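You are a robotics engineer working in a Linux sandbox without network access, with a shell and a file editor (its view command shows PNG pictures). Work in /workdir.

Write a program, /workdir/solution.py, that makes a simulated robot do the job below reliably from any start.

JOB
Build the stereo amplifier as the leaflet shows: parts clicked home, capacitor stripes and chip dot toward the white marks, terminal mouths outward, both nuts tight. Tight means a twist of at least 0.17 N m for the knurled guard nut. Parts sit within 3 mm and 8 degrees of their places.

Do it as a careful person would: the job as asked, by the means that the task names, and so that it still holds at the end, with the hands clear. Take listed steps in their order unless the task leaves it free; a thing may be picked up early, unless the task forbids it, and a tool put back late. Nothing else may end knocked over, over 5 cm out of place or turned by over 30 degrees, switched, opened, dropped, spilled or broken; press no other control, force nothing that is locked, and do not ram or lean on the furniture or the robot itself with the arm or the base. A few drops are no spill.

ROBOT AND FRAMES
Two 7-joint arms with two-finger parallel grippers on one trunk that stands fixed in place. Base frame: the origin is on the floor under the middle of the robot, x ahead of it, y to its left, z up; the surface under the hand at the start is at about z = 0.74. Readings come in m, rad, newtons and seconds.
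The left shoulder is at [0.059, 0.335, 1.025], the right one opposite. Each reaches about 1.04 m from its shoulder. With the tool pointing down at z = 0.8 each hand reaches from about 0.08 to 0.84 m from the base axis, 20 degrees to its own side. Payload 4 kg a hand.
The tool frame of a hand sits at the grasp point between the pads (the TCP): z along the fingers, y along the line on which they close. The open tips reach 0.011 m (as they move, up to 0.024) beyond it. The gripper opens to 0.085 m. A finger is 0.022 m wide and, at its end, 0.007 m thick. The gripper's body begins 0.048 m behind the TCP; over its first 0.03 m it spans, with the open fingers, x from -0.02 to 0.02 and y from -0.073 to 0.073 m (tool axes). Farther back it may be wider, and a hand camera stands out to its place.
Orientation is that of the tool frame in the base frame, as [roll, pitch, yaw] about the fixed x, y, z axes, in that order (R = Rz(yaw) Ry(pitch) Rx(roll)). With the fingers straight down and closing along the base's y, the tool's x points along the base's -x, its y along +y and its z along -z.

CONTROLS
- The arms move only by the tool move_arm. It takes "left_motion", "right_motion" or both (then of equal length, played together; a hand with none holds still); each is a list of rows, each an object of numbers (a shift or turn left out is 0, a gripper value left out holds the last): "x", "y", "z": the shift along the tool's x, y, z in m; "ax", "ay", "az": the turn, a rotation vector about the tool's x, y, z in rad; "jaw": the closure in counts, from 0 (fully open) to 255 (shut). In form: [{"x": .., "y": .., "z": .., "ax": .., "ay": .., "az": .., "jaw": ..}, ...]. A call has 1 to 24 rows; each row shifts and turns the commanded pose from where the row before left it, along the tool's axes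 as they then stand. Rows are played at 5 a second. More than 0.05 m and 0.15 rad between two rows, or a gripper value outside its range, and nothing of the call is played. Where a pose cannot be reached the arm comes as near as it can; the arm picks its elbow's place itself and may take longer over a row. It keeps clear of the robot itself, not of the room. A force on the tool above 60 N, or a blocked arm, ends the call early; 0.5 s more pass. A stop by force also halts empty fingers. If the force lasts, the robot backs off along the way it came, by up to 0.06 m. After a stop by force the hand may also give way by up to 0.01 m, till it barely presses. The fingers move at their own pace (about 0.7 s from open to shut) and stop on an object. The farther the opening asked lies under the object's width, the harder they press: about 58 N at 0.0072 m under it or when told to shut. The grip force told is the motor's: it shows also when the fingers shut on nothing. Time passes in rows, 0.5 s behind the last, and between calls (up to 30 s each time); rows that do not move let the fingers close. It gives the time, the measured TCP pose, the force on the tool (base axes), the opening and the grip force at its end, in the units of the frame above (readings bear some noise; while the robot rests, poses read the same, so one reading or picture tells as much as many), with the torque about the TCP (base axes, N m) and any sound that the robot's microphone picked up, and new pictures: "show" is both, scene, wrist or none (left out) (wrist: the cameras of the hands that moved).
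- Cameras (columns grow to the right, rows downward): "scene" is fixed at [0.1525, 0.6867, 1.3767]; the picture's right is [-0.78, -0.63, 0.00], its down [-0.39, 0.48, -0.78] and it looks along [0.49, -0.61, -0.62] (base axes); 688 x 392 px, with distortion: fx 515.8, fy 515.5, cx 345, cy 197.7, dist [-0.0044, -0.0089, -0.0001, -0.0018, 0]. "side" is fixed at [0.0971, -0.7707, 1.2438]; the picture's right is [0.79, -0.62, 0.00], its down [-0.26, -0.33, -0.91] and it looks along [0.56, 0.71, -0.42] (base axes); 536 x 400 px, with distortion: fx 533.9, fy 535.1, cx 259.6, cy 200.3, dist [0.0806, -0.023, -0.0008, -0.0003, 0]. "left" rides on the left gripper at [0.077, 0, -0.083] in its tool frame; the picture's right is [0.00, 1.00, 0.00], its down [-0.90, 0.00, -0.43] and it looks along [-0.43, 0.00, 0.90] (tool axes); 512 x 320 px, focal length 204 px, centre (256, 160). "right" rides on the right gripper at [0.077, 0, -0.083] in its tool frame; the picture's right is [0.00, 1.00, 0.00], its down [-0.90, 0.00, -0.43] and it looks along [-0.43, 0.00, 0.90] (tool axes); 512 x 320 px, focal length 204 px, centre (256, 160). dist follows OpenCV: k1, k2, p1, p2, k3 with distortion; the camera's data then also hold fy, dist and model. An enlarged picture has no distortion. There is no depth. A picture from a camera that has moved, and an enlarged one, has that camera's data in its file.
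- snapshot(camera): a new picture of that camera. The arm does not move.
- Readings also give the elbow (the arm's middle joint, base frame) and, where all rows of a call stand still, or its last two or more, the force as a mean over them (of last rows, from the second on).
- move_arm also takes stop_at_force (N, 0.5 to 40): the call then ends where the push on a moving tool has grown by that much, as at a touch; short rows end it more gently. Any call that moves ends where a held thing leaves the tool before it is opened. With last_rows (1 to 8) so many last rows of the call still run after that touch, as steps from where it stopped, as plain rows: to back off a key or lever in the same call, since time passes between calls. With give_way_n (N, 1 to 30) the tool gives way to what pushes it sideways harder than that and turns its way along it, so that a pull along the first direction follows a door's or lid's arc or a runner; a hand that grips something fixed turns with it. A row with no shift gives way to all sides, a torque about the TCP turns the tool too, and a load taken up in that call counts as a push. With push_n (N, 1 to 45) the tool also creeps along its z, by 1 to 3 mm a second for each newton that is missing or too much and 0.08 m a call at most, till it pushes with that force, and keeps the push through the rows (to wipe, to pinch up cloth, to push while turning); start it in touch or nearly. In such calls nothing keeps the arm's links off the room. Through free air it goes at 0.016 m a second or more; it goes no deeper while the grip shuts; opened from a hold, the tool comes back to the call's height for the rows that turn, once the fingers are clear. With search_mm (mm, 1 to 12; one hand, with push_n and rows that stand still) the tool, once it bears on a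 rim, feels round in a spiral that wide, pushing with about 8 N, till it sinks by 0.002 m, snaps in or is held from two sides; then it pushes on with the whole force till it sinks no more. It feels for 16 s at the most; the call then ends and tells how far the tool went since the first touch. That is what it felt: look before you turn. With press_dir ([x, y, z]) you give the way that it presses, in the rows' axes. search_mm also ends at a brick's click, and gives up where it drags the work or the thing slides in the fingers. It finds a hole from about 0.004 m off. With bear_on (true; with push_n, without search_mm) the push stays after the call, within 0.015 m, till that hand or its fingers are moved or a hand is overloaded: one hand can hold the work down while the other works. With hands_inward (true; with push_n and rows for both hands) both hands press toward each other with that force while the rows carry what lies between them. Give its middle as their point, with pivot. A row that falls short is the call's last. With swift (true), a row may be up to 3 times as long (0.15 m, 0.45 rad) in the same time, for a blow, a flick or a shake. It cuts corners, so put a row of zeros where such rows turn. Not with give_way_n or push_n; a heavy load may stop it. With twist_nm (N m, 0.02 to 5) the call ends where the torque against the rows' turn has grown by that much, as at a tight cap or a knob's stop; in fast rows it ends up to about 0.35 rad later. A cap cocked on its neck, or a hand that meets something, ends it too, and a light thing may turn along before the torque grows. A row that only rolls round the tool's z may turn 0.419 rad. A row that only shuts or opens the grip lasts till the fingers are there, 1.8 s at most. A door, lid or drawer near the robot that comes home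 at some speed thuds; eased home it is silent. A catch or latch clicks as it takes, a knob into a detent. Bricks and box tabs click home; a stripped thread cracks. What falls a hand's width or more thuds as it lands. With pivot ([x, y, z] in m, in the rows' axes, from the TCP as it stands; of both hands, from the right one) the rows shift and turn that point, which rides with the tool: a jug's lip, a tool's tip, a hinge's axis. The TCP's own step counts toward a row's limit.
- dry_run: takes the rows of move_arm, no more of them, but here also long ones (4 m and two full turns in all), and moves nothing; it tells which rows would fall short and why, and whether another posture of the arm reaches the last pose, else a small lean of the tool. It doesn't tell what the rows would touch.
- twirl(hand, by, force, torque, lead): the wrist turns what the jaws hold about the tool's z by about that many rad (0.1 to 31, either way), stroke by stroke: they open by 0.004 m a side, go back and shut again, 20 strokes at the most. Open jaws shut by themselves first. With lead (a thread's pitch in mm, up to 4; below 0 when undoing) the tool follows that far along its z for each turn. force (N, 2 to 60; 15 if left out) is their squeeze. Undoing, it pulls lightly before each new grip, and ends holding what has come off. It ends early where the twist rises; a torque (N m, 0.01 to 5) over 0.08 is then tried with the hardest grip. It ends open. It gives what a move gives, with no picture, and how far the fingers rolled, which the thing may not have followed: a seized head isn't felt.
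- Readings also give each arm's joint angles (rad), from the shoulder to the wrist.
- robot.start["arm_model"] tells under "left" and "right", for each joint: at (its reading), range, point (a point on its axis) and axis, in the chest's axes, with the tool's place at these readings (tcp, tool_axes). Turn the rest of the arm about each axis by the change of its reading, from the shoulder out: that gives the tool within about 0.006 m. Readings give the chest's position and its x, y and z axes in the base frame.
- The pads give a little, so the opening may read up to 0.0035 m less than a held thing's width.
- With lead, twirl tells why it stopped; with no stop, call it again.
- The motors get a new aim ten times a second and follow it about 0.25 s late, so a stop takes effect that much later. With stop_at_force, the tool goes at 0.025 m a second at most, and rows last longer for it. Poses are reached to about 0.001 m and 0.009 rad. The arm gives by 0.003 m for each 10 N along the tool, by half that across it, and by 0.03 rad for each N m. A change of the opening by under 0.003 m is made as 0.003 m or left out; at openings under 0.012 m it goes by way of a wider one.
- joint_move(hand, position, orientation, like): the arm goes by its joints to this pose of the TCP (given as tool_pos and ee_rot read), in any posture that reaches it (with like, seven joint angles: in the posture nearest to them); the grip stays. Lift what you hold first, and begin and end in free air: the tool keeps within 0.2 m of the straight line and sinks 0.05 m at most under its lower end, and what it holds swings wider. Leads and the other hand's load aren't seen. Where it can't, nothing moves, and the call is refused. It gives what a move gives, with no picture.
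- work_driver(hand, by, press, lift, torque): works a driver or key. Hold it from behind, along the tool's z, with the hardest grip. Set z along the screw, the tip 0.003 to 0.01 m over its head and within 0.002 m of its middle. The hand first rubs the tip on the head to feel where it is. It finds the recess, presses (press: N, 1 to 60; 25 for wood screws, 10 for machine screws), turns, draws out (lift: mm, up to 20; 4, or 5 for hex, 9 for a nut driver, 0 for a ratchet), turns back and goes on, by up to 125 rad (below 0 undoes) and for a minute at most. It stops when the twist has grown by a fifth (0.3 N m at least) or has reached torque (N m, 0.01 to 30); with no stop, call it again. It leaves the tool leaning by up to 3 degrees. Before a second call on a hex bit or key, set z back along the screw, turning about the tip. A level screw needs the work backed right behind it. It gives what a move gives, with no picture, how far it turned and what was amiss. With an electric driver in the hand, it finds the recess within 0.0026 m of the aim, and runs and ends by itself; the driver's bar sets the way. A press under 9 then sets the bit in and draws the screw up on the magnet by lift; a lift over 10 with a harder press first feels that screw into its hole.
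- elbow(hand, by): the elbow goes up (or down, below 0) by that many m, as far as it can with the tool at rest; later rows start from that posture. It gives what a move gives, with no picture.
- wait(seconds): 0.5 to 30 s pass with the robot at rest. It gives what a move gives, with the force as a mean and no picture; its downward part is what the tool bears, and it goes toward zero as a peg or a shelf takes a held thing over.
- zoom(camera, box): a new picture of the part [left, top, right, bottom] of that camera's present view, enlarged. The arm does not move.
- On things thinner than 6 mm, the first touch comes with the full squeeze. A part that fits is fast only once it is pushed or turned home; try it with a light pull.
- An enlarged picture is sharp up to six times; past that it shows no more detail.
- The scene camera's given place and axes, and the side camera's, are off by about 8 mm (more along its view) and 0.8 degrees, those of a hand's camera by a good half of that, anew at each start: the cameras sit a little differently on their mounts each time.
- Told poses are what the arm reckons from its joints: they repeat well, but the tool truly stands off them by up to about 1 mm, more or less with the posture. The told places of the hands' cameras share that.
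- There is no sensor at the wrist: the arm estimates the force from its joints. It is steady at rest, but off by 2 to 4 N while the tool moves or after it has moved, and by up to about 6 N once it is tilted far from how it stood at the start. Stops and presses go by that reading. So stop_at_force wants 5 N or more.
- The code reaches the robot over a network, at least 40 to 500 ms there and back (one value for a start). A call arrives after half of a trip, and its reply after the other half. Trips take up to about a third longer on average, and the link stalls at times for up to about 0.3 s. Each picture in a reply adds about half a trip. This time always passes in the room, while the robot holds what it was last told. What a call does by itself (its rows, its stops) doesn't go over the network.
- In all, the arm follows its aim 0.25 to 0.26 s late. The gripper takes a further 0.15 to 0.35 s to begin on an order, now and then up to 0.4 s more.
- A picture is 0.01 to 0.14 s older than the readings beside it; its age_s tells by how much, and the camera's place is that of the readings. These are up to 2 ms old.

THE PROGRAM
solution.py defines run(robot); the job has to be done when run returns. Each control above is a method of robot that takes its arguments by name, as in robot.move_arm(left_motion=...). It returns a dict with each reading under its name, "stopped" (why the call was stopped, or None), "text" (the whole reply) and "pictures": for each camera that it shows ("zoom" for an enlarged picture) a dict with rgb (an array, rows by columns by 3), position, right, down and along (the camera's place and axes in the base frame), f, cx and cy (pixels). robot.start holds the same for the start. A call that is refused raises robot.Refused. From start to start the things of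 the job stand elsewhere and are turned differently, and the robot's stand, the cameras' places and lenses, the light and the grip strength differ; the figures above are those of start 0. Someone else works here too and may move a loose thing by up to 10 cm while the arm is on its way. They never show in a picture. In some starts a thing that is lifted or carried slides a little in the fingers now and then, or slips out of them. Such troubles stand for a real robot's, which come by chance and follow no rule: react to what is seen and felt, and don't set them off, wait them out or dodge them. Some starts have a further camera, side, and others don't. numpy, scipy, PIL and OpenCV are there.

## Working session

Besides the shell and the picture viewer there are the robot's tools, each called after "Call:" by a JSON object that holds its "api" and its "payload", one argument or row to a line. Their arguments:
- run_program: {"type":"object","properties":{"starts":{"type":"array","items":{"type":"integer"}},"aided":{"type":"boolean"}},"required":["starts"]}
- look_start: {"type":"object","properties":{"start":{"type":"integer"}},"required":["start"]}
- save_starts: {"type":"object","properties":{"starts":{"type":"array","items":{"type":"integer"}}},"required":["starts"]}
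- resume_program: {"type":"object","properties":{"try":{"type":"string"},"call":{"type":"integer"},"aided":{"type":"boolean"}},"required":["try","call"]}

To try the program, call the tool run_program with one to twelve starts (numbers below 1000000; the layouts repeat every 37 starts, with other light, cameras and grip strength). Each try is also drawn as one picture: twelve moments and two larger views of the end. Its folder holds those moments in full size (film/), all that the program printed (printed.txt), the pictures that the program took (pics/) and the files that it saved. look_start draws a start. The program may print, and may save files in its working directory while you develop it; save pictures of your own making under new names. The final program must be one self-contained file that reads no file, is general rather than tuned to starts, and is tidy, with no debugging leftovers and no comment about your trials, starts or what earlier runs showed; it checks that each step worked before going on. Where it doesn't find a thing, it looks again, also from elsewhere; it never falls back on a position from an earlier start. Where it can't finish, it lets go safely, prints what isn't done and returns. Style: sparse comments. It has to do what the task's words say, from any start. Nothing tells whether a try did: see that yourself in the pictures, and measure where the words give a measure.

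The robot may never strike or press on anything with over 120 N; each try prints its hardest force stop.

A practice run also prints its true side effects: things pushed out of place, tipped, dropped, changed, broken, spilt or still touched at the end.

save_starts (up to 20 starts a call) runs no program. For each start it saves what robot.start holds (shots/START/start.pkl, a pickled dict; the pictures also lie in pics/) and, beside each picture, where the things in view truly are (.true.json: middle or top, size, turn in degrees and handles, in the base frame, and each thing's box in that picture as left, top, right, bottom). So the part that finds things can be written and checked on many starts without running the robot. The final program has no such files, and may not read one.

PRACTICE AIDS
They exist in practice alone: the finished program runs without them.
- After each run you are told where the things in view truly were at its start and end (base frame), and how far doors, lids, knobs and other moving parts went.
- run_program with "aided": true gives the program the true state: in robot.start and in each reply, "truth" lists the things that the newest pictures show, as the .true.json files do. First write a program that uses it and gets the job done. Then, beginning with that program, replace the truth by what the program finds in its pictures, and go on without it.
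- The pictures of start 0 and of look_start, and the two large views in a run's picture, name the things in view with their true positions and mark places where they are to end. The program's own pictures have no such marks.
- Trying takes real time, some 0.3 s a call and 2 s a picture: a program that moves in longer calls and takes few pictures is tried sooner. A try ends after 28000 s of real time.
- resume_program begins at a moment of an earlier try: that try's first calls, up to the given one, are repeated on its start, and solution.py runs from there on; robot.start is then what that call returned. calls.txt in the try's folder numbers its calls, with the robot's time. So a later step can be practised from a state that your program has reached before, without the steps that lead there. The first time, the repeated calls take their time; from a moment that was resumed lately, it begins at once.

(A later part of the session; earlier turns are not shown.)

```bash
cd /workdir; cat src/j_assembly.py
```

```text
# ---------------------------------------------------------------- taking a part and putting it in

# Works a leaning part off the rim of its holder.
WIGGLE = [heading(k * np.pi / 4) * min(k / 2, 3.2, 23 - k) * MM for k in range(24)]


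def shifts_in_hand(kind, closing, ray):
    """How a held part may have moved: which way, how many mm, by how many degrees, with what play, and how unlikely."""
    if ray is None:
        yield -EZ, 0, 0, (0.12, 0.25, 0.15), 0
    else:
        yield from ((ray, far, 0, (0.25, 0.25, 0.6), 0.011 * abs(far)) for far in (0, -2, 2))
    for far in (2, 4, 6.5, 9):
        yield -EZ, far, 0, (0.25, 0.25, 1.5), 0.06 + 0.004 * far
    for far, swing in itertools.product((0, 3), (-8, 8, -17, 17)):
        yield -EZ, far, swing, (0.15, 0.25, 0.3 + 0.4 * far), 0.06 + 0.004 * (far + abs(swing))
    for aside, far, swing in itertools.product((-45, -20, 20, 45), (3, 5.5, 8, 10.5), (0, -12, 12) if kind.folds else [0]):
        yield turn(closing * aside * DEG) @ -EZ, far, swing, (0.8, 0.25, 1.2), 0.17
    for aside, far in itertools.product((-115, -90, -68, 68, 90, 115, 180), (3, 5.5, 8, 10.5)):
        yield turn(closing * aside * DEG) @ -EZ, far, 0, (0.9, 0.25, 1.2), 0.24


class Errand:
    """One move of one part by one hand. held is the part's pose in the tool's frame, board the board's as the hand saw it."""

    def __init__(self, shop, thing, move):
        self.shop, self.thing, self.move = shop, thing, move
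        self.arm, self.kind, self.held = move.arm, thing.kind, inverse(move.hold)
        self.opening, self.window = move.width + SLACK, min(0.075 + 2.2 * thing.kind.shape.radius, 0.4)
        self.taken, self.carrying, self.snaps, self.board = False, False, 0, shop.board

    def middle(self):
        return apply(self.arm.tool @ self.held, self.kind.shape.middle)

    def clicked(self):
        """Whether the part was heard to snap in, and not to pop out again."""
        return self.shop.snaps() > self.snaps

    def sight(self, pose):
        """The part's pose as the hand above it sees it, and the way from it to the camera."""
        kind, spot = self.kind, self.thing.spot
        self.arm.rest()
        view, screens, best = self.arm.photo(spot, self.window), self.shop.screens(spot, self.thing), None
        for shift in [0 * EZ] + [4 * MM * heading(a * DEG) for a in range(0, 360, 60)]:
            prior = held_loosely(shifted(pose, shift), np.eye(3), (3, 3, 0.25), (0.3, 0.3, 4))
            seen = rated([view], kind, prior[0], (3, 2, 1, 0.6, 0.5), prior, screens)
            best = seen if best is None or seen.merit > best.merit else best
            if convincing(best) and best.support > 0.78:
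                break
        view.held, view.name = pose, kind.name
        log('sight', keep(view, 'sight'), best.support, best.merit, (best.pose[:3, 3] - pose[:3, 3]) * 1e3, gap(pose, best.pose)[3:] / DEG)
        if best.support < (0.62 if best.merit > 5 else 0.8):
            raise Gone(f"the {kind.name} isn't where it was")
        if marks_elsewhere(view, kind, best.pose, screens):
            raise Gone(f"the {kind.name} seems to lie another way round")
        return kind.twin_near(best.pose, pose), view.pose[:3, 3] - spot

    def reach_round(self, pose, ray):
        """Lowers the fingers beside the part. Where they come near the ground, they feel for it and so correct the pose."""
        arm, move = self.arm, self.move
        fingers = apply(move.start @ move.hold, hand_points(round(self.opening / MM))[0])
        room, grasp = self.shop.relief([self.thing]).room(fingers, 0), pose @ move.hold
        depth = room + 2.5 * MM if room < 3 * MM else 0
        arm.settle(lifted(grasp, 0.03), 0.8 * MM)
        if arm.feel_down(grasp[2, 3] - depth, 7) > depth + 3 * MM:
            raise Blocked(f"the fingers met something beside the {self.kind.name}")
        log('down', room * 1e3, (arm.tool[:3, 3] - grasp[:3, 3]) * 1e3, arm.force)
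        if depth:
            arm.follow([lifted(arm.aim, grasp[2, 3] - depth - arm.aim[2, 3])] * 2)
            ground = arm.tool[2, 3] - grasp[2, 3] + room
            log('ground', ground * 1e3, arm.force)
            if ground > -1.5 * MM:
                return shifted(pose, ray / ray[2] * ground)
        return pose

    def close(self):
        arm, width = self.arm, self.move.width
        arm.grip(width - 9 * MM)
        log('grip', arm.opening * 1e3, width * 1e3, arm.force, arm.reply[arm.hand + '_grasp_force'])
        if not -3.6 * MM < arm.opening - width < 1.6 * MM:
            raise Gone(f"the fingers didn't close on the {self.kind.name} as they should")

    def pick(self):
        shop, arm, move, middle = self.shop, self.arm, self.move, self.kind.shape.middle
        shop.take_turn(arm)
        pose = lifted(move.start, 0.4 * self.thing.error)
        arm.travel(lifted(pose @ move.hold, 0.05), shop.relief(), opening=self.opening, onward=0.053)
        pose, ray = self.sight(pose)
        pose = self.reach_round(pose, ray)
        arm.settle(pose @ move.hold, 0.5 * MM)
        self.held = shifted(self.held, (apply(inverse(arm.tool) @ pose, middle) - apply(self.held, middle)) * [1, 0, 1])
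        self.close()
        arm.holding, self.taken, self.carrying = arm.opening, True, True
        arm.rise(0.045)
        arm.rest()
        self.see_hold(arm.photo(self.middle(), self.window), ray)

    def see_hold(self, view, ray=None):
        """Measures how the part sits between the pads, where it may have slid or swung; tells whether that is sure.

        Just after the pick it may also be off along the ray on which it was sighted, or have rolled between the pads.
        """
        kind, pose, closing = self.kind, view.tool @ self.held, view.tool[:3, 1]
        middle, fits = apply(pose, kind.shape.middle), []
        screens = self.shop.screens(middle, self.thing)
        loose = [1, 1, 1, 1, 1, 0.08 if ray is not None and kind is CAPACITOR else 1]
        for way, far, swing, play, doubt in shifts_in_hand(kind, closing, ray):
            way, Q = unit(way - closing * (way @ closing)), turn(closing * swing * DEG)
            start = frame(Q, middle - Q @ middle + way * far * MM) @ pose
            _, stiff = held_loosely(start, np.c_[np.cross(closing, way), closing, way], play, (0.3, 2 if swing else 0.4, 0.3))
            seen = fit([view], kind.shape, start, (2, 1.2, 0.8, 0.5), (start, stiff * np.outer(loose, loose)), screens)
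            fits.append((seen.support - doubt, doubt, seen.pose))
            if fits[0][0] > 0.8:
                break
        support, doubt, best = max(fits, key=lambda f: f[0])
        new = inverse(view.tool) @ kind.twin_near(best, pose)
        view.held, view.name = self.held, kind.name
        log('hand', keep(view, 'hand'), fits[0][0], max(f[0] for f in fits), int(np.argmax([f[0] for f in fits])), (apply(new, kind.shape.middle) - apply(self.held, kind.shape.middle)) * 1e3, (self.held[:3, :3] @ gap(self.held, new)[3:] / DEG)[1], self.arm.opening * 1e3)
        self.held = new
        return support > 0.27 and doubt < 0.2

    def carry(self, pose, height):
        """Brings the part so high over a pose."""
        shape = self.kind.shape
        load = apply(self.held, np.vstack([shape.hull[::3], shape.edge[::8]]))
        self.arm.travel(lifted(pose, height) @ inverse(self.held), self.shop.relief([self.thing]), load, onward=height + 0.004)
        self.arm.rest()

    def let_go(self, pose):
        self.arm.grip(self.opening)
        self.thing.see(self.kind, pose)
        self.carrying = False
        self.arm.rise(0.05)

    def put_down(self, pose):
        arm = self.arm
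        self.carry(pose, 0.03)
        self.see_hold(arm.photo(self.middle(), self.window))
        goal = pose @ inverse(self.held)
        arm.follow(line(arm.aim, lifted(goal, 0.025)))
        height = arm.feel_down(goal[2, 3] - 4 * MM) - 4 * MM
        log('put', (arm.tool[:3, 3] - goal[:3, 3]) * 1e3, arm.force)
        if height > 6 * MM and pose is not self.move.start:
            raise Blocked(f"something lies where the {self.kind.name} was to be put down")
        self.let_go(arm.tool @ self.held)

    def see_board(self, view, screens):
        """The board's pose as this view has it, with the arm's error in that posture."""
        board, best = self.shop.board, None
        ring = [view.pose[:3, :3] @ heading(a * DEG) for a in range(0, 360, 60)]
        for shift in [0 * EZ] + [way * far * MM for far in (2.5, 5) for way in ring]:
            start = shifted(board, shift)
            seen = fit([view], BOARD, start, (2.5, 1.5, 0.8, 0.5), (start, stiffness(MM, 0.1 * DEG)), screens[2:])
            best = seen if best is None or seen.support > best.support + 0.01 else best
            if best.support > 0.72:
                break
        point = view.onto_level(view.size / 2, 0)  #D
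        log('board', best.support, len(best.matches[0][0].points), (apply(best.pose @ inverse(board), point) - point) * 1e3, gap(board, best.pose)[3:] / DEG, np.linalg.norm(shift) * 1e3)
        if best.support < 0.44:
            raise Shifted("the board isn't where it was")
        return best.pose

    def line_up(self, seat, rim):
        """Brings the part over its seat; gives the tool's pose for when it is home."""
        self.carry(self.shop.board @ seat, rim + 0.009)
        middle = self.middle()
        view = self.arm.photo(middle - EZ * (rim / 2 + 0.008), self.window + 0.04 + rim)
        if not self.see_hold(view):
            raise Gone(f"the {self.kind.name} has moved too far between the fingers")
        pose, screens = view.tool @ self.held, self.shop.screens(middle, self.thing)
        if marks_elsewhere(view, self.kind, pose, screens):
            raise Gone(f"the {self.kind.name} seems to be held another way round")
        self.board = self.see_board(view, screens + [(self.kind.shape, pose)])
        return self.board @ seat @ inverse(self.held)

    def insert(self, place):
        """Sets the part into its place as far as the fingers' hold can push it; gives how high it then stood."""
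        arm, kind = self.arm, self.kind
        seat = kind.twin_near(place, inverse(self.shop.board) @ self.move.end)
        rim = kind.rim - place[2, 3]
        entered = rim - max(1.2 * MM, rim / 4)
        for attempt, twist in enumerate(np.array([0, 0.9, -0.9]) * MM / kind.shape.radius):
            goal, strayed = self.line_up(seat @ frame(spin(twist)), rim), False
            arm.settle(lifted(goal, rim + 2.5 * MM))
            height = arm.feel_down(goal[2, 3] - 4 * MM) - 4 * MM
            log('touch', (arm.tool[:3, 3] - goal[:3, 3]) * 1e3, 'rim', rim * 1e3, arm.force)
            sunk = height < entered
            if height > (entered if kind.push or kind is NUT else 2.5 * MM) and not self.clicked():
                found = "two sides" in arm.push(10, search_mm=3)["text"]
                arm.ease_off()
                height = arm.feel_down(goal[2, 3] - 4 * MM) - 4 * MM
                aside = np.linalg.norm((arm.tool - goal)[:2, 3])
                strayed = aside > 5 * MM
                self.shop.jolted |= strayed
                lodged = (found or attempt == 2) and not strayed and height < rim + MM < 6 * MM
                sunk = lodged or height < entered and aside < 8 * MM
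                log('searched', sunk, (arm.tool[:3, 3] - goal[:3, 3]) * 1e3)
            if kind.push and (sunk or not strayed) and not self.clicked():
                arm.push(min(kind.push, 14))
                if kind.push > 14 and not self.clicked():
                    arm.push(kind.push)
                arm.ease_off()
            log('pushed', self.clicked(), (arm.tool[:3, 3] - goal[:3, 3]) * 1e3)
            if (sunk and (kind is not NUT or height > 0.5 * MM and self.screw(seat, attempt == 2))) or self.clicked():
                self.let_go(self.shop.board @ seat)
                return height
            arm.rise(goal[2, 3] + rim + 0.009 - arm.tool[2, 3])
        raise Trouble(f"the {kind.name} doesn't go in")

    def face_post(self, seat):
        """Lets go of the nut on its post; gives the place for the TCP from which the pads cover it squarely."""
        shop, arm = self.shop, self.arm
        middle, board = self.middle(), self.board
        screens = shop.screens(middle, self.thing) + [(NUT.shape, arm.tool @ self.held)]
        arm.grip(self.opening + 4 * MM)
        arm.rest()
        with contextlib.suppress(Shifted):
            board = self.see_board(arm.photo(middle - EZ * 0.02, self.window + 0.06), screens)
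        self.thing.see(NUT, board @ lifted(seat, 4 * MM))
        return apply(board @ seat, EZ * (5.5 * MM + tip_depth(self.move.width)))

    def screw(self, seat, for_good):
        """Turns the nut down till it is tight. One that jams early or doesn't take is undone, to be set on anew."""
        arm, spot, turned = self.arm, self.face_post(seat), 0.0
        log('face', (spot - arm.tool[:3, 3]) * 1e3)
        for _ in range(6):
            if arm.opening < self.opening:
                arm.grip(self.opening + 2 * MM)
            arm.settle(frame(spin(lean_and_yaw(arm.aim[:3, :3])[1]) @ DOWN, spot), 0.5 * MM)
            if not turned:
                self.close()
                self.held = inverse(arm.tool) @ self.thing.pose
                arm.push(6)
            turned += arm.twirl(25, SNUG)
            if "torque" in (arm.reply["stopped"] or ""):
                break
        else:
            turned = 0.0
        if turned > 32:
            arm.twirl(0.35, TIGHT, 60)
            return True
        if for_good:
            self.shop.doubts.append("a nut didn't come tight")
            return True
        for _ in range(6):
            if arm.twirl(-25, TIGHT) == 0 or arm.opening < self.move.width + 2 * MM:
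                break
        if abs(arm.opening - self.move.width) > 3.6 * MM:
            raise Gone("the nut didn't come off in the hand")
        arm.holding = arm.opening
        return False

    def inspect(self, place):
        """Looks whether the part stands in its place, from a second side if in doubt; gives how high it stands."""
        shop, kind, seat = self.shop, self.kind, self.shop.board @ place
        spot, window, views = apply(seat, kind.shape.middle), self.window + 0.04, []
        while len(views) < 2:
            if views or shop.active.opening < 5 * MM:
                views.append(shop.look_closely(spot, views, window))
            else:
                shop.active.rest()
                views.append(shop.active.photo(spot, window))
            views[-1].correct(shop.board @ inverse(self.see_board(views[-1], shop.screens(spot))))
            seen = guess_in_place(views, kind, seat, shop.screens(spot, self.thing))
            aside, tilt = np.linalg.norm((seen.pose - seat)[:2, 3]), np.linalg.norm(gap(seat, seen.pose)[3:])
            straight = aside < 1.5 * MM + 0.004 * tilt and tilt < kind.wobble
            views[-1].held, views[-1].name = seen.pose, kind.name
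            log('seated', keep(views[-1], 'seated'), seen.support, seen.merit, (seen.pose - seat)[:3, 3] * 1e3, gap(seat, seen.pose)[3:] / DEG, straight)
            if straight and seen.support > 0.68:
                break
        if seen.support < (0.42 if straight else 0.55):
            raise Gone(f"the {kind.name} isn't to be seen in its place")
        if not straight:
            self.thing.see(kind, seen.pose)
            raise Trouble(f"the {kind.name} sits askew")
        return (seen.pose - seat)[2, 3]

    def press_home(self, place):
        """Presses on the part's top with shut fingers; tells whether it is home."""
        kind = self.kind
        arm, pose = self.shop.poise(apply(self.shop.board @ place, EZ * kind.shape.high[2]), self.thing)
        arm.feel_down(pose[2, 3] - 3 * MM)
        log('press', arm.hand, (arm.tool[:3, 3] - pose[:3, 3]) * 1e3)
        for force in (20, 33) if kind.push else (10,):
            if not self.clicked():
                arm.push(force)
        if kind is FUSE and not self.clicked() and arm.tool[2, 3] > pose[2, 3] + 2.5 * MM:
            arm.push(28, WIGGLE + np.linspace(0 * EZ, arm.force * [1, 1, 0] * 0.4 * MM, len(WIGGLE)))
        if kind.push and not self.clicked():
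            arm.push(45)
        if kind.push and not self.clicked():
            arm.play([lifted(arm.aim, -k * MM) for k in (1, 2, 3, 4, 4, 4)])
            log('  extra', arm.force, extra(arm.reply))
        arm.ease_off()
        height = arm.tool[2, 3] - pose[2, 3]
        log('pressed', self.clicked(), (arm.tool[:3, 3] - pose[:3, 3]) * 1e3)
        arm.rise(0.04)
        return self.clicked() if kind.push else height < 2.5 * MM

    def build_in(self, place):
        """Tells whether the part is home."""
        self.snaps = self.shop.snaps()
        height = self.insert(place)
        if self.clicked() or self.kind is NUT:
            return True
        self.inspect(place)
        if self.kind is SLEEVE or not self.kind.push and height < 2.5 * MM or self.press_home(place):
            return True
        height = self.inspect(place)
        self.thing.see(self.kind, lifted(self.shop.board @ place, height))
        return False


# ---------------------------------------------------------------- the whole job

def persist(step, *arguments):
    for _ in range(2):
        with contextlib.suppress(Trouble):
            return step(*arguments)
        log('TROUBLE in', step.__name__)
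    return step(*arguments)


class Assembly(Workshop):

    def __init__(self, robot):
        super().__init__(robot)
        self.errand = self.thing = None
        self.shunned, self.doubts = [], []

    def snaps(self):
        return sum(arm.snaps for arm in self.arms)

    def poise(self, top, thing, shift=0 * EZ):
        """Brings shut fingers over the top of a part; gives the arm and the pose in which they touch it."""
        arms = sorted(self.arms, key=lambda arm: arm is not self.active)
        for arm, pose in itertools.islice(pressing_poses(arms, top, self.relief([thing]), shift), 0, 24, 4):
            self.take_turn(arm)
            with contextlib.suppress(OutOfReach):
                arm.travel(lifted(pose, 0.03), self.relief(), opening=SHUT, onward=0.035)
                arm.settle(lifted(pose, 0.012), 0.6 * MM)
                return arm, pose
        raise OutOfReach(f"the fingers can't get at the {thing.kind.name}")

    def draw_out(self, thing, place):
        """Draws a part that no grasp fits into the open, under the finger tips."""
        kind, relief = thing.kind, self.relief([thing])
        top = np.r_[thing.spot[:2], apply(thing.pose, kind.shape.hull)[:, 2].max()]
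        shifts = ways_out(kind, thing.true_pose, relief)[:16]
        helpful = (s for s in shifts if plan(self.arms, kind, shifted(thing.true_pose, s), place, relief, self.shunned)[0])
        for shift in itertools.chain(helpful, shifts):
            with contextlib.suppress(OutOfReach):
                log('DRAG', thing.kind.name, thing.spot * 1e3, shift * 1e3)
                arm, pose = self.poise(top, thing, shift)
                arm.feel_down(pose[2, 3] - 8 * MM)
                arm.push(6, np.linspace(0 * EZ, shift, 20))
                arm.ease_off()
                raise Gone(f"the {kind.name} has been drawn out")
        raise Gone(f"the fingers can't get at the {kind.name}")

    def next_move(self, kind, place):
        """Plans an errand for a loose part of the kind; tells whether it ends in the place.

        A part whose marks haven't been seen is first stood up on the bench.
        """
        if self.jolted:
            self.find_board_again()
        self.gather([kind], SLANTS)
        things = sorted(self.loose([kind]), key=lambda thing: np.linalg.norm(thing.spot - self.active.tool[:3, 3]))
        if not things:
            raise Stuck(f"no {kind.name} is to be found")
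        for self.thing in things:
            goal, relief = self.board @ place, self.relief([self.thing])
            if not self.thing.marks_seen:
                goal = resting(kind, np.eye(3), next(free_spots(self.arms, relief, self.thing.spot), self.thing.spot))
            move, last = plan(self.arms, kind, self.thing.true_pose, goal, relief, self.shunned)
            if move:
                log('== PLAN', kind.name, move.arm.hand, *(round(float(np.sign(T[2, 0]) * angle(T[:3, 2], -EZ) / DEG)) for T in (move.start @ move.hold, move.end @ move.hold)), float(move.cost), last, self.thing.spot * 1e3, move.end[:3, 3] * 1e3)
                self.errand = Errand(self, self.thing, move)
                return last and self.thing.marks_seen
        self.draw_out(self.thing, self.board @ place)

    def recover(self, trouble):
        """Frees the hand, and looks again at what the trouble has put in doubt."""
        arm, errand, thing = self.active, self.errand, self.thing
        dropped = errand and errand.carrying and not arm.holding
        near = thing.spot if thing and isinstance(trouble, Gone) and not dropped else arm.tool[:3, 3]
        if errand and (arm.holding or not errand.taken):
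            self.shunned.append((errand.arm, (errand.move.end if errand.taken else errand.move.start) @ errand.move.hold))
        if arm.tool[2, 3] < 0.12:
            if not arm.holding:
                arm.grip(max(arm.opening, errand.opening if errand else 0))
            with contextlib.suppress(OutOfReach):
                arm.rise(0.04)
        if arm.holding:
            errand.put_down(errand.move.start)
        lost = [thing] if isinstance(trouble, Gone) or dropped else []
        if isinstance(trouble, Blocked):
            lost += [t for t in self.loose() if np.linalg.norm((t.spot - near)[:2]) < 0.12]
        self.things = [t for t in self.things if t.kind and t not in lost]
        self.errand = self.thing = None
        if isinstance(trouble, (Shifted, Blocked)):
            self.find_board_again()
        self.gather([t.kind for t in lost if t], SLANTS[:2], near)
        for t in lost:
            if t and t.kind in self.missing():
                self.look_again(t)

    def build_in(self, kind, place):
        """Works at one part till it is home."""
        trouble, unheard = None, 0
        for _ in range(26):
            try:
                if trouble:
                    self.recover(trouble)
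                trouble = self.errand = self.thing = None
                last = self.next_move(kind, place)
                self.errand.pick()
                if not last:
                    self.errand.put_down(self.errand.move.end)
                    if not self.thing.marks_seen:
                        raise Gone(f"the marks of the {kind.name} haven't been seen")
                    continue
                home = self.errand.build_in(place)
                unheard += not home
                if home or unheard > 3:
                    self.doubts += [f"the {kind.name} may not be fully home"] * (not home)
                    self.thing.place, self.shunned = place, []
                    return
            except Trouble as error:
                log('TROUBLE', type(error).__name__, error, self.active.tool[:3, 3] * 1e3)
                trouble = error
        raise Stuck(f"the {kind.name} couldn't be put in: {trouble}")

    def prepare(self):
        views = self.find_board()
        for arm, view in zip(self.arms, views):
            persist(self.calibrate, arm)
            view.told = arm.agreed @ view.told
            arm.placed(view)
        persist(self.find_leaflet, views)
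        persist(self.note_bare_chassis)
        persist(self.gather, KIT, SLANTS[:2])

    def clear_off(self):
        """Sets down what a hand still holds, and takes both hands away."""
        for arm in self.arms:
            with contextlib.suppress(Trouble):
                if arm.holding:
                    arm.feel_down(TABLE)
                    arm.grip(arm.opening + SLACK)
                if arm.tool[2, 3] < 0.12:
                    arm.rise(0.05)
            with contextlib.suppress(Trouble):
                self.park(arm)


def run(robot):
    assembly = Assembly(robot)
    steps = [(kind, place) for kind in KIT for place in kind.places]
    try:
        assembly.prepare()
        while steps:
            assembly.build_in(*steps[0])
            steps.pop(0)
        if assembly.snaps() < sum(len(kind.places) for kind in KIT if kind.push):
            assembly.doubts.append("not every part was heard to click home and stay")
    except (Stuck, Trouble, robot.Refused) as reason:
        print(f"Stopped: {reason}. Not put in:", ", ".join(kind.name for kind, _ in steps))
    for doubt in assembly.doubts:
        print("Not done for sure:", doubt)
    assembly.clear_off()
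```

```bash
cd /workdir/dev; python3 build.py final; python3 lint.py; cd ..; cmp solution.py dev/final.py; wc -l solution.py; grep -n "log(\|keep(\|#D\|open(\|pickle\|import os\|truth" solution.py; grep -n "#" solution.py | grep -v "# -----"
```

```text
final: lines 2396 long []
unused globals ['run']
unused methods []
unused attrs []
long lines [] lines 2396
2396 solution.py
1141:    return min(found, key=lambda f: np.abs(np.log((f[1] / MM + 1) / size)).sum())
1155:    colours = np.log(colours + 6.0)
1244:    return patches_of(view, change > 1.16, searched, np.log(change), 0.006)
1266:    tint = np.log(image / light[..., None])
1434:    return np.clip(np.log(light[0] / light[1:].max()) / 0.5, 0, 1)
397:# Two faces of a block on which the pads can close along an axis; the pads stay above the floor. Poor holds have a cost.
803:SNUG, TIGHT = 0.26, 0.45  # N m, with a margin for the error of the arm's estimate
1595:            guess = guess @ frame(p=EX * (BOARD_SIZE[0] * MM - sides[0]) / 2)  # the guard plate may hide its far side
1950:# Works a leaning part off the rim of its holder.
```

```bash
cd /workdir; cat src/e_arm.py
```

```text
# ---------------------------------------------------------------- the arms

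SNUG, TIGHT = 0.26, 0.45  # N m, with a margin for the error of the arm's estimate


class Trouble(Exception):
    """A step didn't work out; the caller looks again and tries anew."""


class OutOfReach(Trouble):
    pass


class Gone(Trouble):
    """A part isn't where it was."""


class Blocked(Trouble):
    """The hand met something that it didn't know of."""


class Shifted(Trouble):
    """The board isn't where it was."""


class Stuck(Exception):
    """The job can't be finished."""


def lean_and_yaw(R):
    lean = turn_onto(-EZ, R[:, 2])
    flat = lean.T @ R @ DOWN
    return turn_vector(lean), np.arctan2(flat[1, 0], flat[0, 0])


def wrapped(a):
    return (a + np.pi) % (2 * np.pi) - np.pi


def between(A, B, share, yaw_change):
    (lean0, yaw0), (lean1, _) = lean_and_yaw(A[:3, :3]), lean_and_yaw(B[:3, :3])
    R = turn(lean0 + (lean1 - lean0) * share) @ spin(yaw0 + yaw_change * share) @ DOWN
    return frame(R, A[:3, 3] + (B[:3, 3] - A[:3, 3]) * share)


def line(A, B, yaw_change=None, pace=1.0):
    """Poses from A to B, near enough to each other to be played as rows."""
    (lean0, yaw0), (lean1, yaw1) = lean_and_yaw(A[:3, :3]), lean_and_yaw(B[:3, :3])
    change = wrapped(yaw1 - yaw0) if yaw_change is None else yaw_change
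    turning = abs(change) + np.linalg.norm(lean1 - lean0)
    count = int(max(np.linalg.norm(B[:3, 3] - A[:3, 3]) / 0.04, turning / 0.14) / pace) + 1
    return [between(A, B, share, change) for share in np.arange(1, count + 1) / count]


class Arm:
    """One arm, with its poses in the frame on which both arms agree."""
    UPPER, FORE, WRIST, SWIVEL = 0.421, 0.314, 0.3095, 0.2
    EASY = -0.45, 0.35, -0.8, 1.6, 0.25, 1.35

    def __init__(self, robot, hand):
        self.robot, self.hand = robot, hand
        self.side = 1 if hand == "left" else -1
        start = robot.start
        self.shoulder = np.array(start["chest position"]) + np.array(start["arm_model"][hand]["point"][1])
        self.agreed, self.mount = np.eye(4), np.eye(4)
        self.holding, self.snaps = 0.0, 0
        self.note(start)
        self.aim = self.tool
        self.camera = inverse(self.tool) @ View(start["pictures"][hand]).told
        lens = start["pictures"][hand]
        self.f, self.centre = lens["f"], np.array([lens["cx"], lens["cy"]])
        self.size = np.array(lens["rgb"].shape[1::-1])

    def note(self, reply):
        hand = self.hand
        self.reply = reply
        told = frame(Rotation.from_euler("xyz", reply[hand + "_ee_rot"]).as_matrix(), reply[hand + "_tool_pos"])
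        self.tool = self.agreed @ told
        self.opening = reply[hand + "_gripper_width"]
        self.joints = np.array(reply[hand + "_joint angles"])
        self.elbow = np.array(reply[hand + "_elbow"])
        self.force = np.array(reply.get(hand + "_mean force", reply[hand + "_force"]))
        heard = " ".join(re.findall("heard:.*", reply.get("text", "")))
        self.snaps += heard.count("snap") + heard.count("click") - heard.count("pop")
        if 'heard' in reply.get('text', ''): log('HEARD', self.hand, extra(reply))
        if self.holding and ("left the tool" in (reply["stopped"] or "") or self.opening < self.holding - 4 * MM):
            log('SLIP', self.hand, self.tool[:3, 3] * 1e3, self.opening * 1e3, self.holding * 1e3, extra(reply))
            self.holding, self.aim = 0.0, self.tool
            raise Gone("the part slipped out")
        return reply

    def order(self, control, **arguments):
        try:
            return self.note(getattr(self.robot, control)(**arguments))
        except self.robot.Refused as refusal:
            raise OutOfReach(str(refusal))

    def agree(self, correction):
        self.agreed, self.shoulder = correction @ self.agreed, apply(correction, self.shoulder)
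        self.tool, self.aim = correction @ self.tool, correction @ self.aim

    def elbow_circle(self, wrist):
        span = wrist - self.shoulder
        distance = np.linalg.norm(span, axis=-1)
        u = span / distance[..., None]
        up = unit(EZ - u * u[..., 2:])
        cos = np.clip((self.UPPER ** 2 + distance ** 2 - self.FORE ** 2) / (2 * self.UPPER * distance), -1, 1)
        return distance, u * cos[..., None], up, self.side * np.cross(up, u), np.sqrt(1 - cos ** 2)[..., None]

    def swivel(self):
        _, _, up, out, _ = self.elbow_circle(self.tool[:3, 3] - self.WRIST * self.tool[:3, 2])
        upper = apply(self.agreed, self.elbow) - self.shoulder
        return np.arctan2(upper @ out, upper @ up)

    def posture(self, T, swivel=SWIVEL):
        """Stretch, wrist bend, wrist roll and forearm heading for tool poses, from a plain model of the arm."""
        y, z = T[..., :3, 1], T[..., :3, 2]
        wrist = T[..., :3, 3] - self.WRIST * z
        distance, forward, up, out, sin = self.elbow_circle(wrist)
        fore = unit(wrist - self.shoulder - self.UPPER * (forward + sin * (np.cos(swivel) * up + np.sin(swivel) * out)))
        hinge = unit(np.cross(fore, z))
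        roll = wrapped(np.pi + self.side * np.arctan2((np.cross(hinge, y) * z).sum(-1), (hinge * y).sum(-1)))
        return distance, np.arccos(np.clip((fore * z).sum(-1), -1, 1)), roll

    def strain(self, T):
        """0 for a pose that is easy to take, 1 and more for one that is likely out of reach."""
        distance, bend, roll = self.posture(T)
        wrist = T[..., :3, 3] - self.WRIST * T[..., :3, 2]
        return np.max([0 * distance, (distance - 0.67) / 0.058, (0.40 - distance) / 0.08, (bend - 1.7) / 0.27,
                       (0.5 - bend) / 0.25, (np.abs(roll) - 2.5) / 0.42, (0.2 - wrist[..., 0] + self.shoulder[0]) / 0.08,
                       np.minimum(wrist[..., 2] - SHELF + 0.02, wrist[..., 0] + 0.08) / 0.02], 0)

    def twist(self):
        """How far the arm is from its easy posture; above 1 it is cramped, or its wrist is bent the other way."""
        return max(abs(self.swivel() - self.SWIVEL) / 0.8, np.abs(self.joints[[0, 2, 4]]).max() / 2.2, 2 * (self.joints[5] < 0))

    def rows(self, poses):
        steps = [gap(before, pose) for before, pose in zip([self.aim, *poses], poses)]
        return [dict(zip(("x", "y", "z", "ax", "ay", "az"), map(float, step))) for step in steps]

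    def reaches(self, poses):
        """Whether the arm can follow the poses from where it is."""
        poses = poses[::-1][::(len(poses) - 1) // 24 + 1][::-1]
        try:
            return "fall short" not in self.robot.dry_run(**{self.hand + "_motion": self.rows(poses)})["text"]
        except self.robot.Refused:
            return False

    def play(self, poses, opening=None, **options):
        """Follows the poses; gives the last reply, early if a call was stopped."""
        for first in range(0, len(poses), 24):
            part = poses[first:first + 24]
            rows = self.rows(part)
            if opening is not None and first == 0:
                rows[0]["jaw"] = round(np.interp(opening, [0, 0.0088, 0.0285, 0.0525, 0.085], [255, 230, 170, 100, 0]))
            reply = self.order("move_arm", **{self.hand + "_motion": rows}, **options)
            self.aim = part[-1]
            if reply["stopped"] or "out of reach" in reply["text"]:
                self.aim = self.tool
                break
        return reply

    def follow(self, poses, opening=None):
        reply = self.play(poses, opening)
        miss = gap(poses[-1], self.tool)
        if reply["stopped"] or np.linalg.norm(miss[:3]) > 0.01 or np.linalg.norm(miss[3:]) > 0.08:
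            log('FOLLOW', miss * 1e3, self.force, self.joints, extra(reply))
            self.play(line(self.aim, self.tool))
            failure = OutOfReach if "out of reach" in reply["text"] else Blocked
            raise failure(f"the {self.hand} hand didn't get where it should")

    def settle(self, goal, tolerance=0.25 * MM):
        """Goes to a pose nearby and takes up what the joints' friction leaves over."""
        self.follow(line(self.aim, goal) + [goal])
        for _ in range(3):
            miss = gap(self.tool, goal)
            if np.linalg.norm(miss[:3]) + 0.04 * np.linalg.norm(miss[3:]) < tolerance:
                break
            self.follow([nudged(goal, 0.8 * miss)] * 2)
            self.aim = goal

    def rise(self, height):
        self.follow(line(self.aim, lifted(self.aim, height), pace=0.6))
        self.aim = self.tool

    def feel_down(self, level, force=6):
        """Lowers the TCP slowly to the level; gives how far above it the hand came to bear.

        The force reading errs in motion, so a touch has to be felt twice.
        """
        for _ in range(6):
            before = self.tool[2, 3]
            reply = self.play(line(self.aim, lifted(self.aim, level - self.aim[2, 3]), pace=0.1), stop_at_force=force)
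            log('   feel', (self.tool[2, 3] - level) * 1e3, self.force, bool(reply['stopped']))
            if not reply["stopped"] or before - self.tool[2, 3] < MM:
                break
        return self.tool[2, 3] - level

    def push(self, force, shifts=(0 * EZ,) * 6, **options):
        """Pushes straight down along a way. The arm's give would skew a plain push away from the shoulder."""
        way = self.tool[:3, :3].T @ unit(0.25 * unit((self.shoulder - self.tool[:3, 3]) * [1, 1, 0]) - EZ)
        reply = self.play([shifted(self.aim, shift) for shift in shifts], push_n=force, press_dir=way.tolist(), **options)
        log('  push', force, options, self.tool[:3, 3] * 1e3, 'F', self.force, extra(reply))
        return reply

    def ease_off(self):
        self.push(2)
        self.aim = self.tool

    def grip(self, opening):
        self.holding = 0.0
        self.play([self.aim], opening)

    def twirl(self, by, torque, force=20):
        """Turns a nut down, or off if by is below 0, till it takes the torque; gives how far the fingers rolled."""
        self.holding = 0.0
        reply = self.order("twirl", hand=self.hand, by=by, force=force, torque=torque, lead=np.copysign(0.8, by))
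        self.aim = self.tool
        log('twirl', self.tool[:3, 3] * 1e3, self.force, self.opening * 1e3, extra(reply))
        rolled = re.search(r"rolled: (-?[\d.]+)", reply["text"])
        return abs(float(rolled[1])) if rolled else 0.0

    def rest(self):
        self.order("wait", seconds=0.5)

    def crossing(self, first, last, change, pull, pace=1.0):
        """A way from first to last that turns by the change, its middle pulled toward an easy pose."""
        half = between(first, last, 0.5, change)
        half[:2, 3] += pull * (self.shoulder + [0.45, -0.1 * self.side, 0] - half[:3, 3])[:2]
        half[:3, :3] = turn(-pull * lean_and_yaw(half[:3, :3])[0]) @ half[:3, :3]
        return line(first, half, change / 2, pace) + line(half, last, change / 2, pace)

    def awkwardness(self, poses):
        """How much a way would wind the wrist to its end or straighten it; either swings the elbow toward the trunk."""
        _, bend, roll = self.posture(np.array([self.aim, *poses]))
        roll = np.unwrap(roll + np.pi * (self.joints[5] < 0))
        roll = np.abs(roll + 2 * np.pi * round((self.joints[6] - roll[0]) / (2 * np.pi)))
        unsure = roll[-1] > 3.3 or self.joints[5] < 0.3 and len(poses) > 6
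        return round(np.maximum(roll - 2.8, 0).sum() + 3 * np.maximum(0.3 - bend, 0).sum() + 6 * unsure)

    def routes(self, goal, relief, opening, load, limit, long_way):
        """Ways to the goal, no more awkward than the limit: up, across at a level that clears everything, and down."""
        start = self.aim
        change = wrapped(lean_and_yaw(goal[:3, :3])[1] - lean_and_yaw(start[:3, :3])[1])
        changes = [change] + [change - np.copysign(2 * np.pi, change)] * int(long_way and self.joints[5] > 0.3)
        ways = itertools.product(changes, (0, 0.5, 1))
        ways = {way: self.awkwardness(self.crossing(start, goal, *way)) for way in ways}
        for way in sorted((way for way in ways if ways[way] <= limit), key=ways.get):
            for level in min(start[2, 3], goal[2, 3]) + np.array([0, 15, 30, 50, 75, 100, 135, 175, 220]) * MM:
                first, last = (lifted(T, max(level - T[2, 3], 0)) for T in (start, goal))
                if relief.passes(np.array([first] + self.crossing(first, last, *way, 0.35)), opening, load).all():
                    up = line(start, first) + [first] if level > start[2, 3] else []
                    down = [last] + line(last, goal) if level > goal[2, 3] else []
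                    yield up + self.crossing(first, last, *way) + down
                    break

    def go(self, goal, relief, load=NOTHING, opening=None, onward=0.0, limit=np.inf, long_way=True):
        """Takes a way to the goal from whose end the hand can sink onward, if there is one."""
        for route in self.routes(goal, relief, max(self.opening, opening or 0), load, limit, long_way):
            if self.reaches(route + [lifted(goal, -onward)]):
                log('    go', self.hand, len(route), self.awkwardness(route), bool(self.holding), self.joints, self.swivel())
                self.follow(route, opening)
                log('    went', self.joints, self.swivel())
                return True
        return False

    def travel(self, goal, relief, load=NOTHING, opening=None, onward=0.0):
        """Goes to the goal through free air."""
        self.tuck_elbow()
        if (self.holding or self.twist() < 1) and self.go(goal, relief, load, opening, onward, limit=5):
            return
        if self.twist() > 0.5:
            self.unwind(relief, load)
        if not self.go(goal, relief, load, opening, onward):
            raise OutOfReach(f"the {self.hand} hand finds no way")

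    def withdraw(self, offset, relief, load=NOTHING):
        """Goes to a spot before the shoulder, turned in any way that suits the arm."""
        lean, yaw = lean_and_yaw(self.aim[:3, :3])
        spot = self.shoulder + np.array(offset) * [1, self.side, 1]
        limits = (3, np.inf) if self.joints[5] > 0.3 else (np.inf,)
        for limit, kept, change in itertools.product(limits, (0, 1), (0, 0.9, -0.9, 1.8, -1.8, 2.7, -2.7)):
            goal = frame(turn(kept * lean) @ spin(yaw + change) @ DOWN, spot)
            easy = self.joints[5] < 0 or abs(self.posture(goal)[2]) < 2.5
            if easy and self.go(goal, relief, load, limit=limit, long_way=False):
                return
        raise OutOfReach(f"the {self.hand} hand finds no way back")

    def unwind(self, relief, load=NOTHING):
        """Brings the joints back to their easy posture, high over the table's near side."""
        log('UNWIND', self.hand, self.joints, self.swivel())
        self.withdraw((0.36, -0.03, 0.02), relief, load)
        goal = frame(spin(self.side * 1.5) @ DOWN, self.tool[:3, 3])
        told, easy = inverse(self.agreed) @ goal, np.r_[self.EASY, self.posture(goal)[2]]
        flipped = wrapped(easy * [1, 1, 1, 1, 1, -1, 1] + [0, 0, 0, 0, np.pi, 0, np.pi])
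        for like in (easy, flipped, easy):
            with contextlib.suppress(OutOfReach):
                self.order("joint_move", hand=self.hand, position=told[:3, 3].tolist(), like=like.tolist(),
                           orientation=Rotation.from_matrix(told[:3, :3]).as_euler("xyz").tolist())
                self.aim = self.tool
            log('unwound', self.joints, self.swivel(), self.twist())
            if self.twist() < 0.6:
                return

    def tuck_elbow(self):
        swivel = self.swivel()
        if swivel > 0.9:
            _, _, up, _, sin = self.elbow_circle(self.tool[:3, 3] - self.WRIST * self.tool[:3, 2])
            by = self.UPPER * sin[0] * up[2] * (np.cos(0.4) - np.cos(swivel))
            with contextlib.suppress(OutOfReach):
                self.order("elbow", hand=self.hand, by=float(by))

    def photo(self, point=None, width=None):
        """An enlarged picture, about `width` wide at the point; the whole picture without one."""
        if point is None:
            picture = self.robot.snapshot(camera=self.hand)["pictures"][self.hand]
        else:
            local = apply(inverse(self.tool @ self.camera @ self.mount), point)
            wide = int(np.clip(self.f * width / local[2], 88, self.size[0])) // 8 * 8
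            box = np.array([wide, wide * self.size[1] // self.size[0]])
            corner = np.clip(self.centre + self.f * local[:2] / local[2] - box / 2, 0, self.size - box).astype(int)
            picture = self.robot.zoom(camera=self.hand, box=[*map(int, corner), *map(int, corner + box)])["pictures"]["zoom"]
        view = View(picture, self.hand, self.opening)
        view.told = self.agreed @ view.told
        return self.placed(view)

    def placed(self, view):
        view.pose = view.told @ self.mount
        view.tool = view.told @ inverse(self.camera)
        view.screens = [(hand_screen(view.opening), view.tool)]
        return view
```

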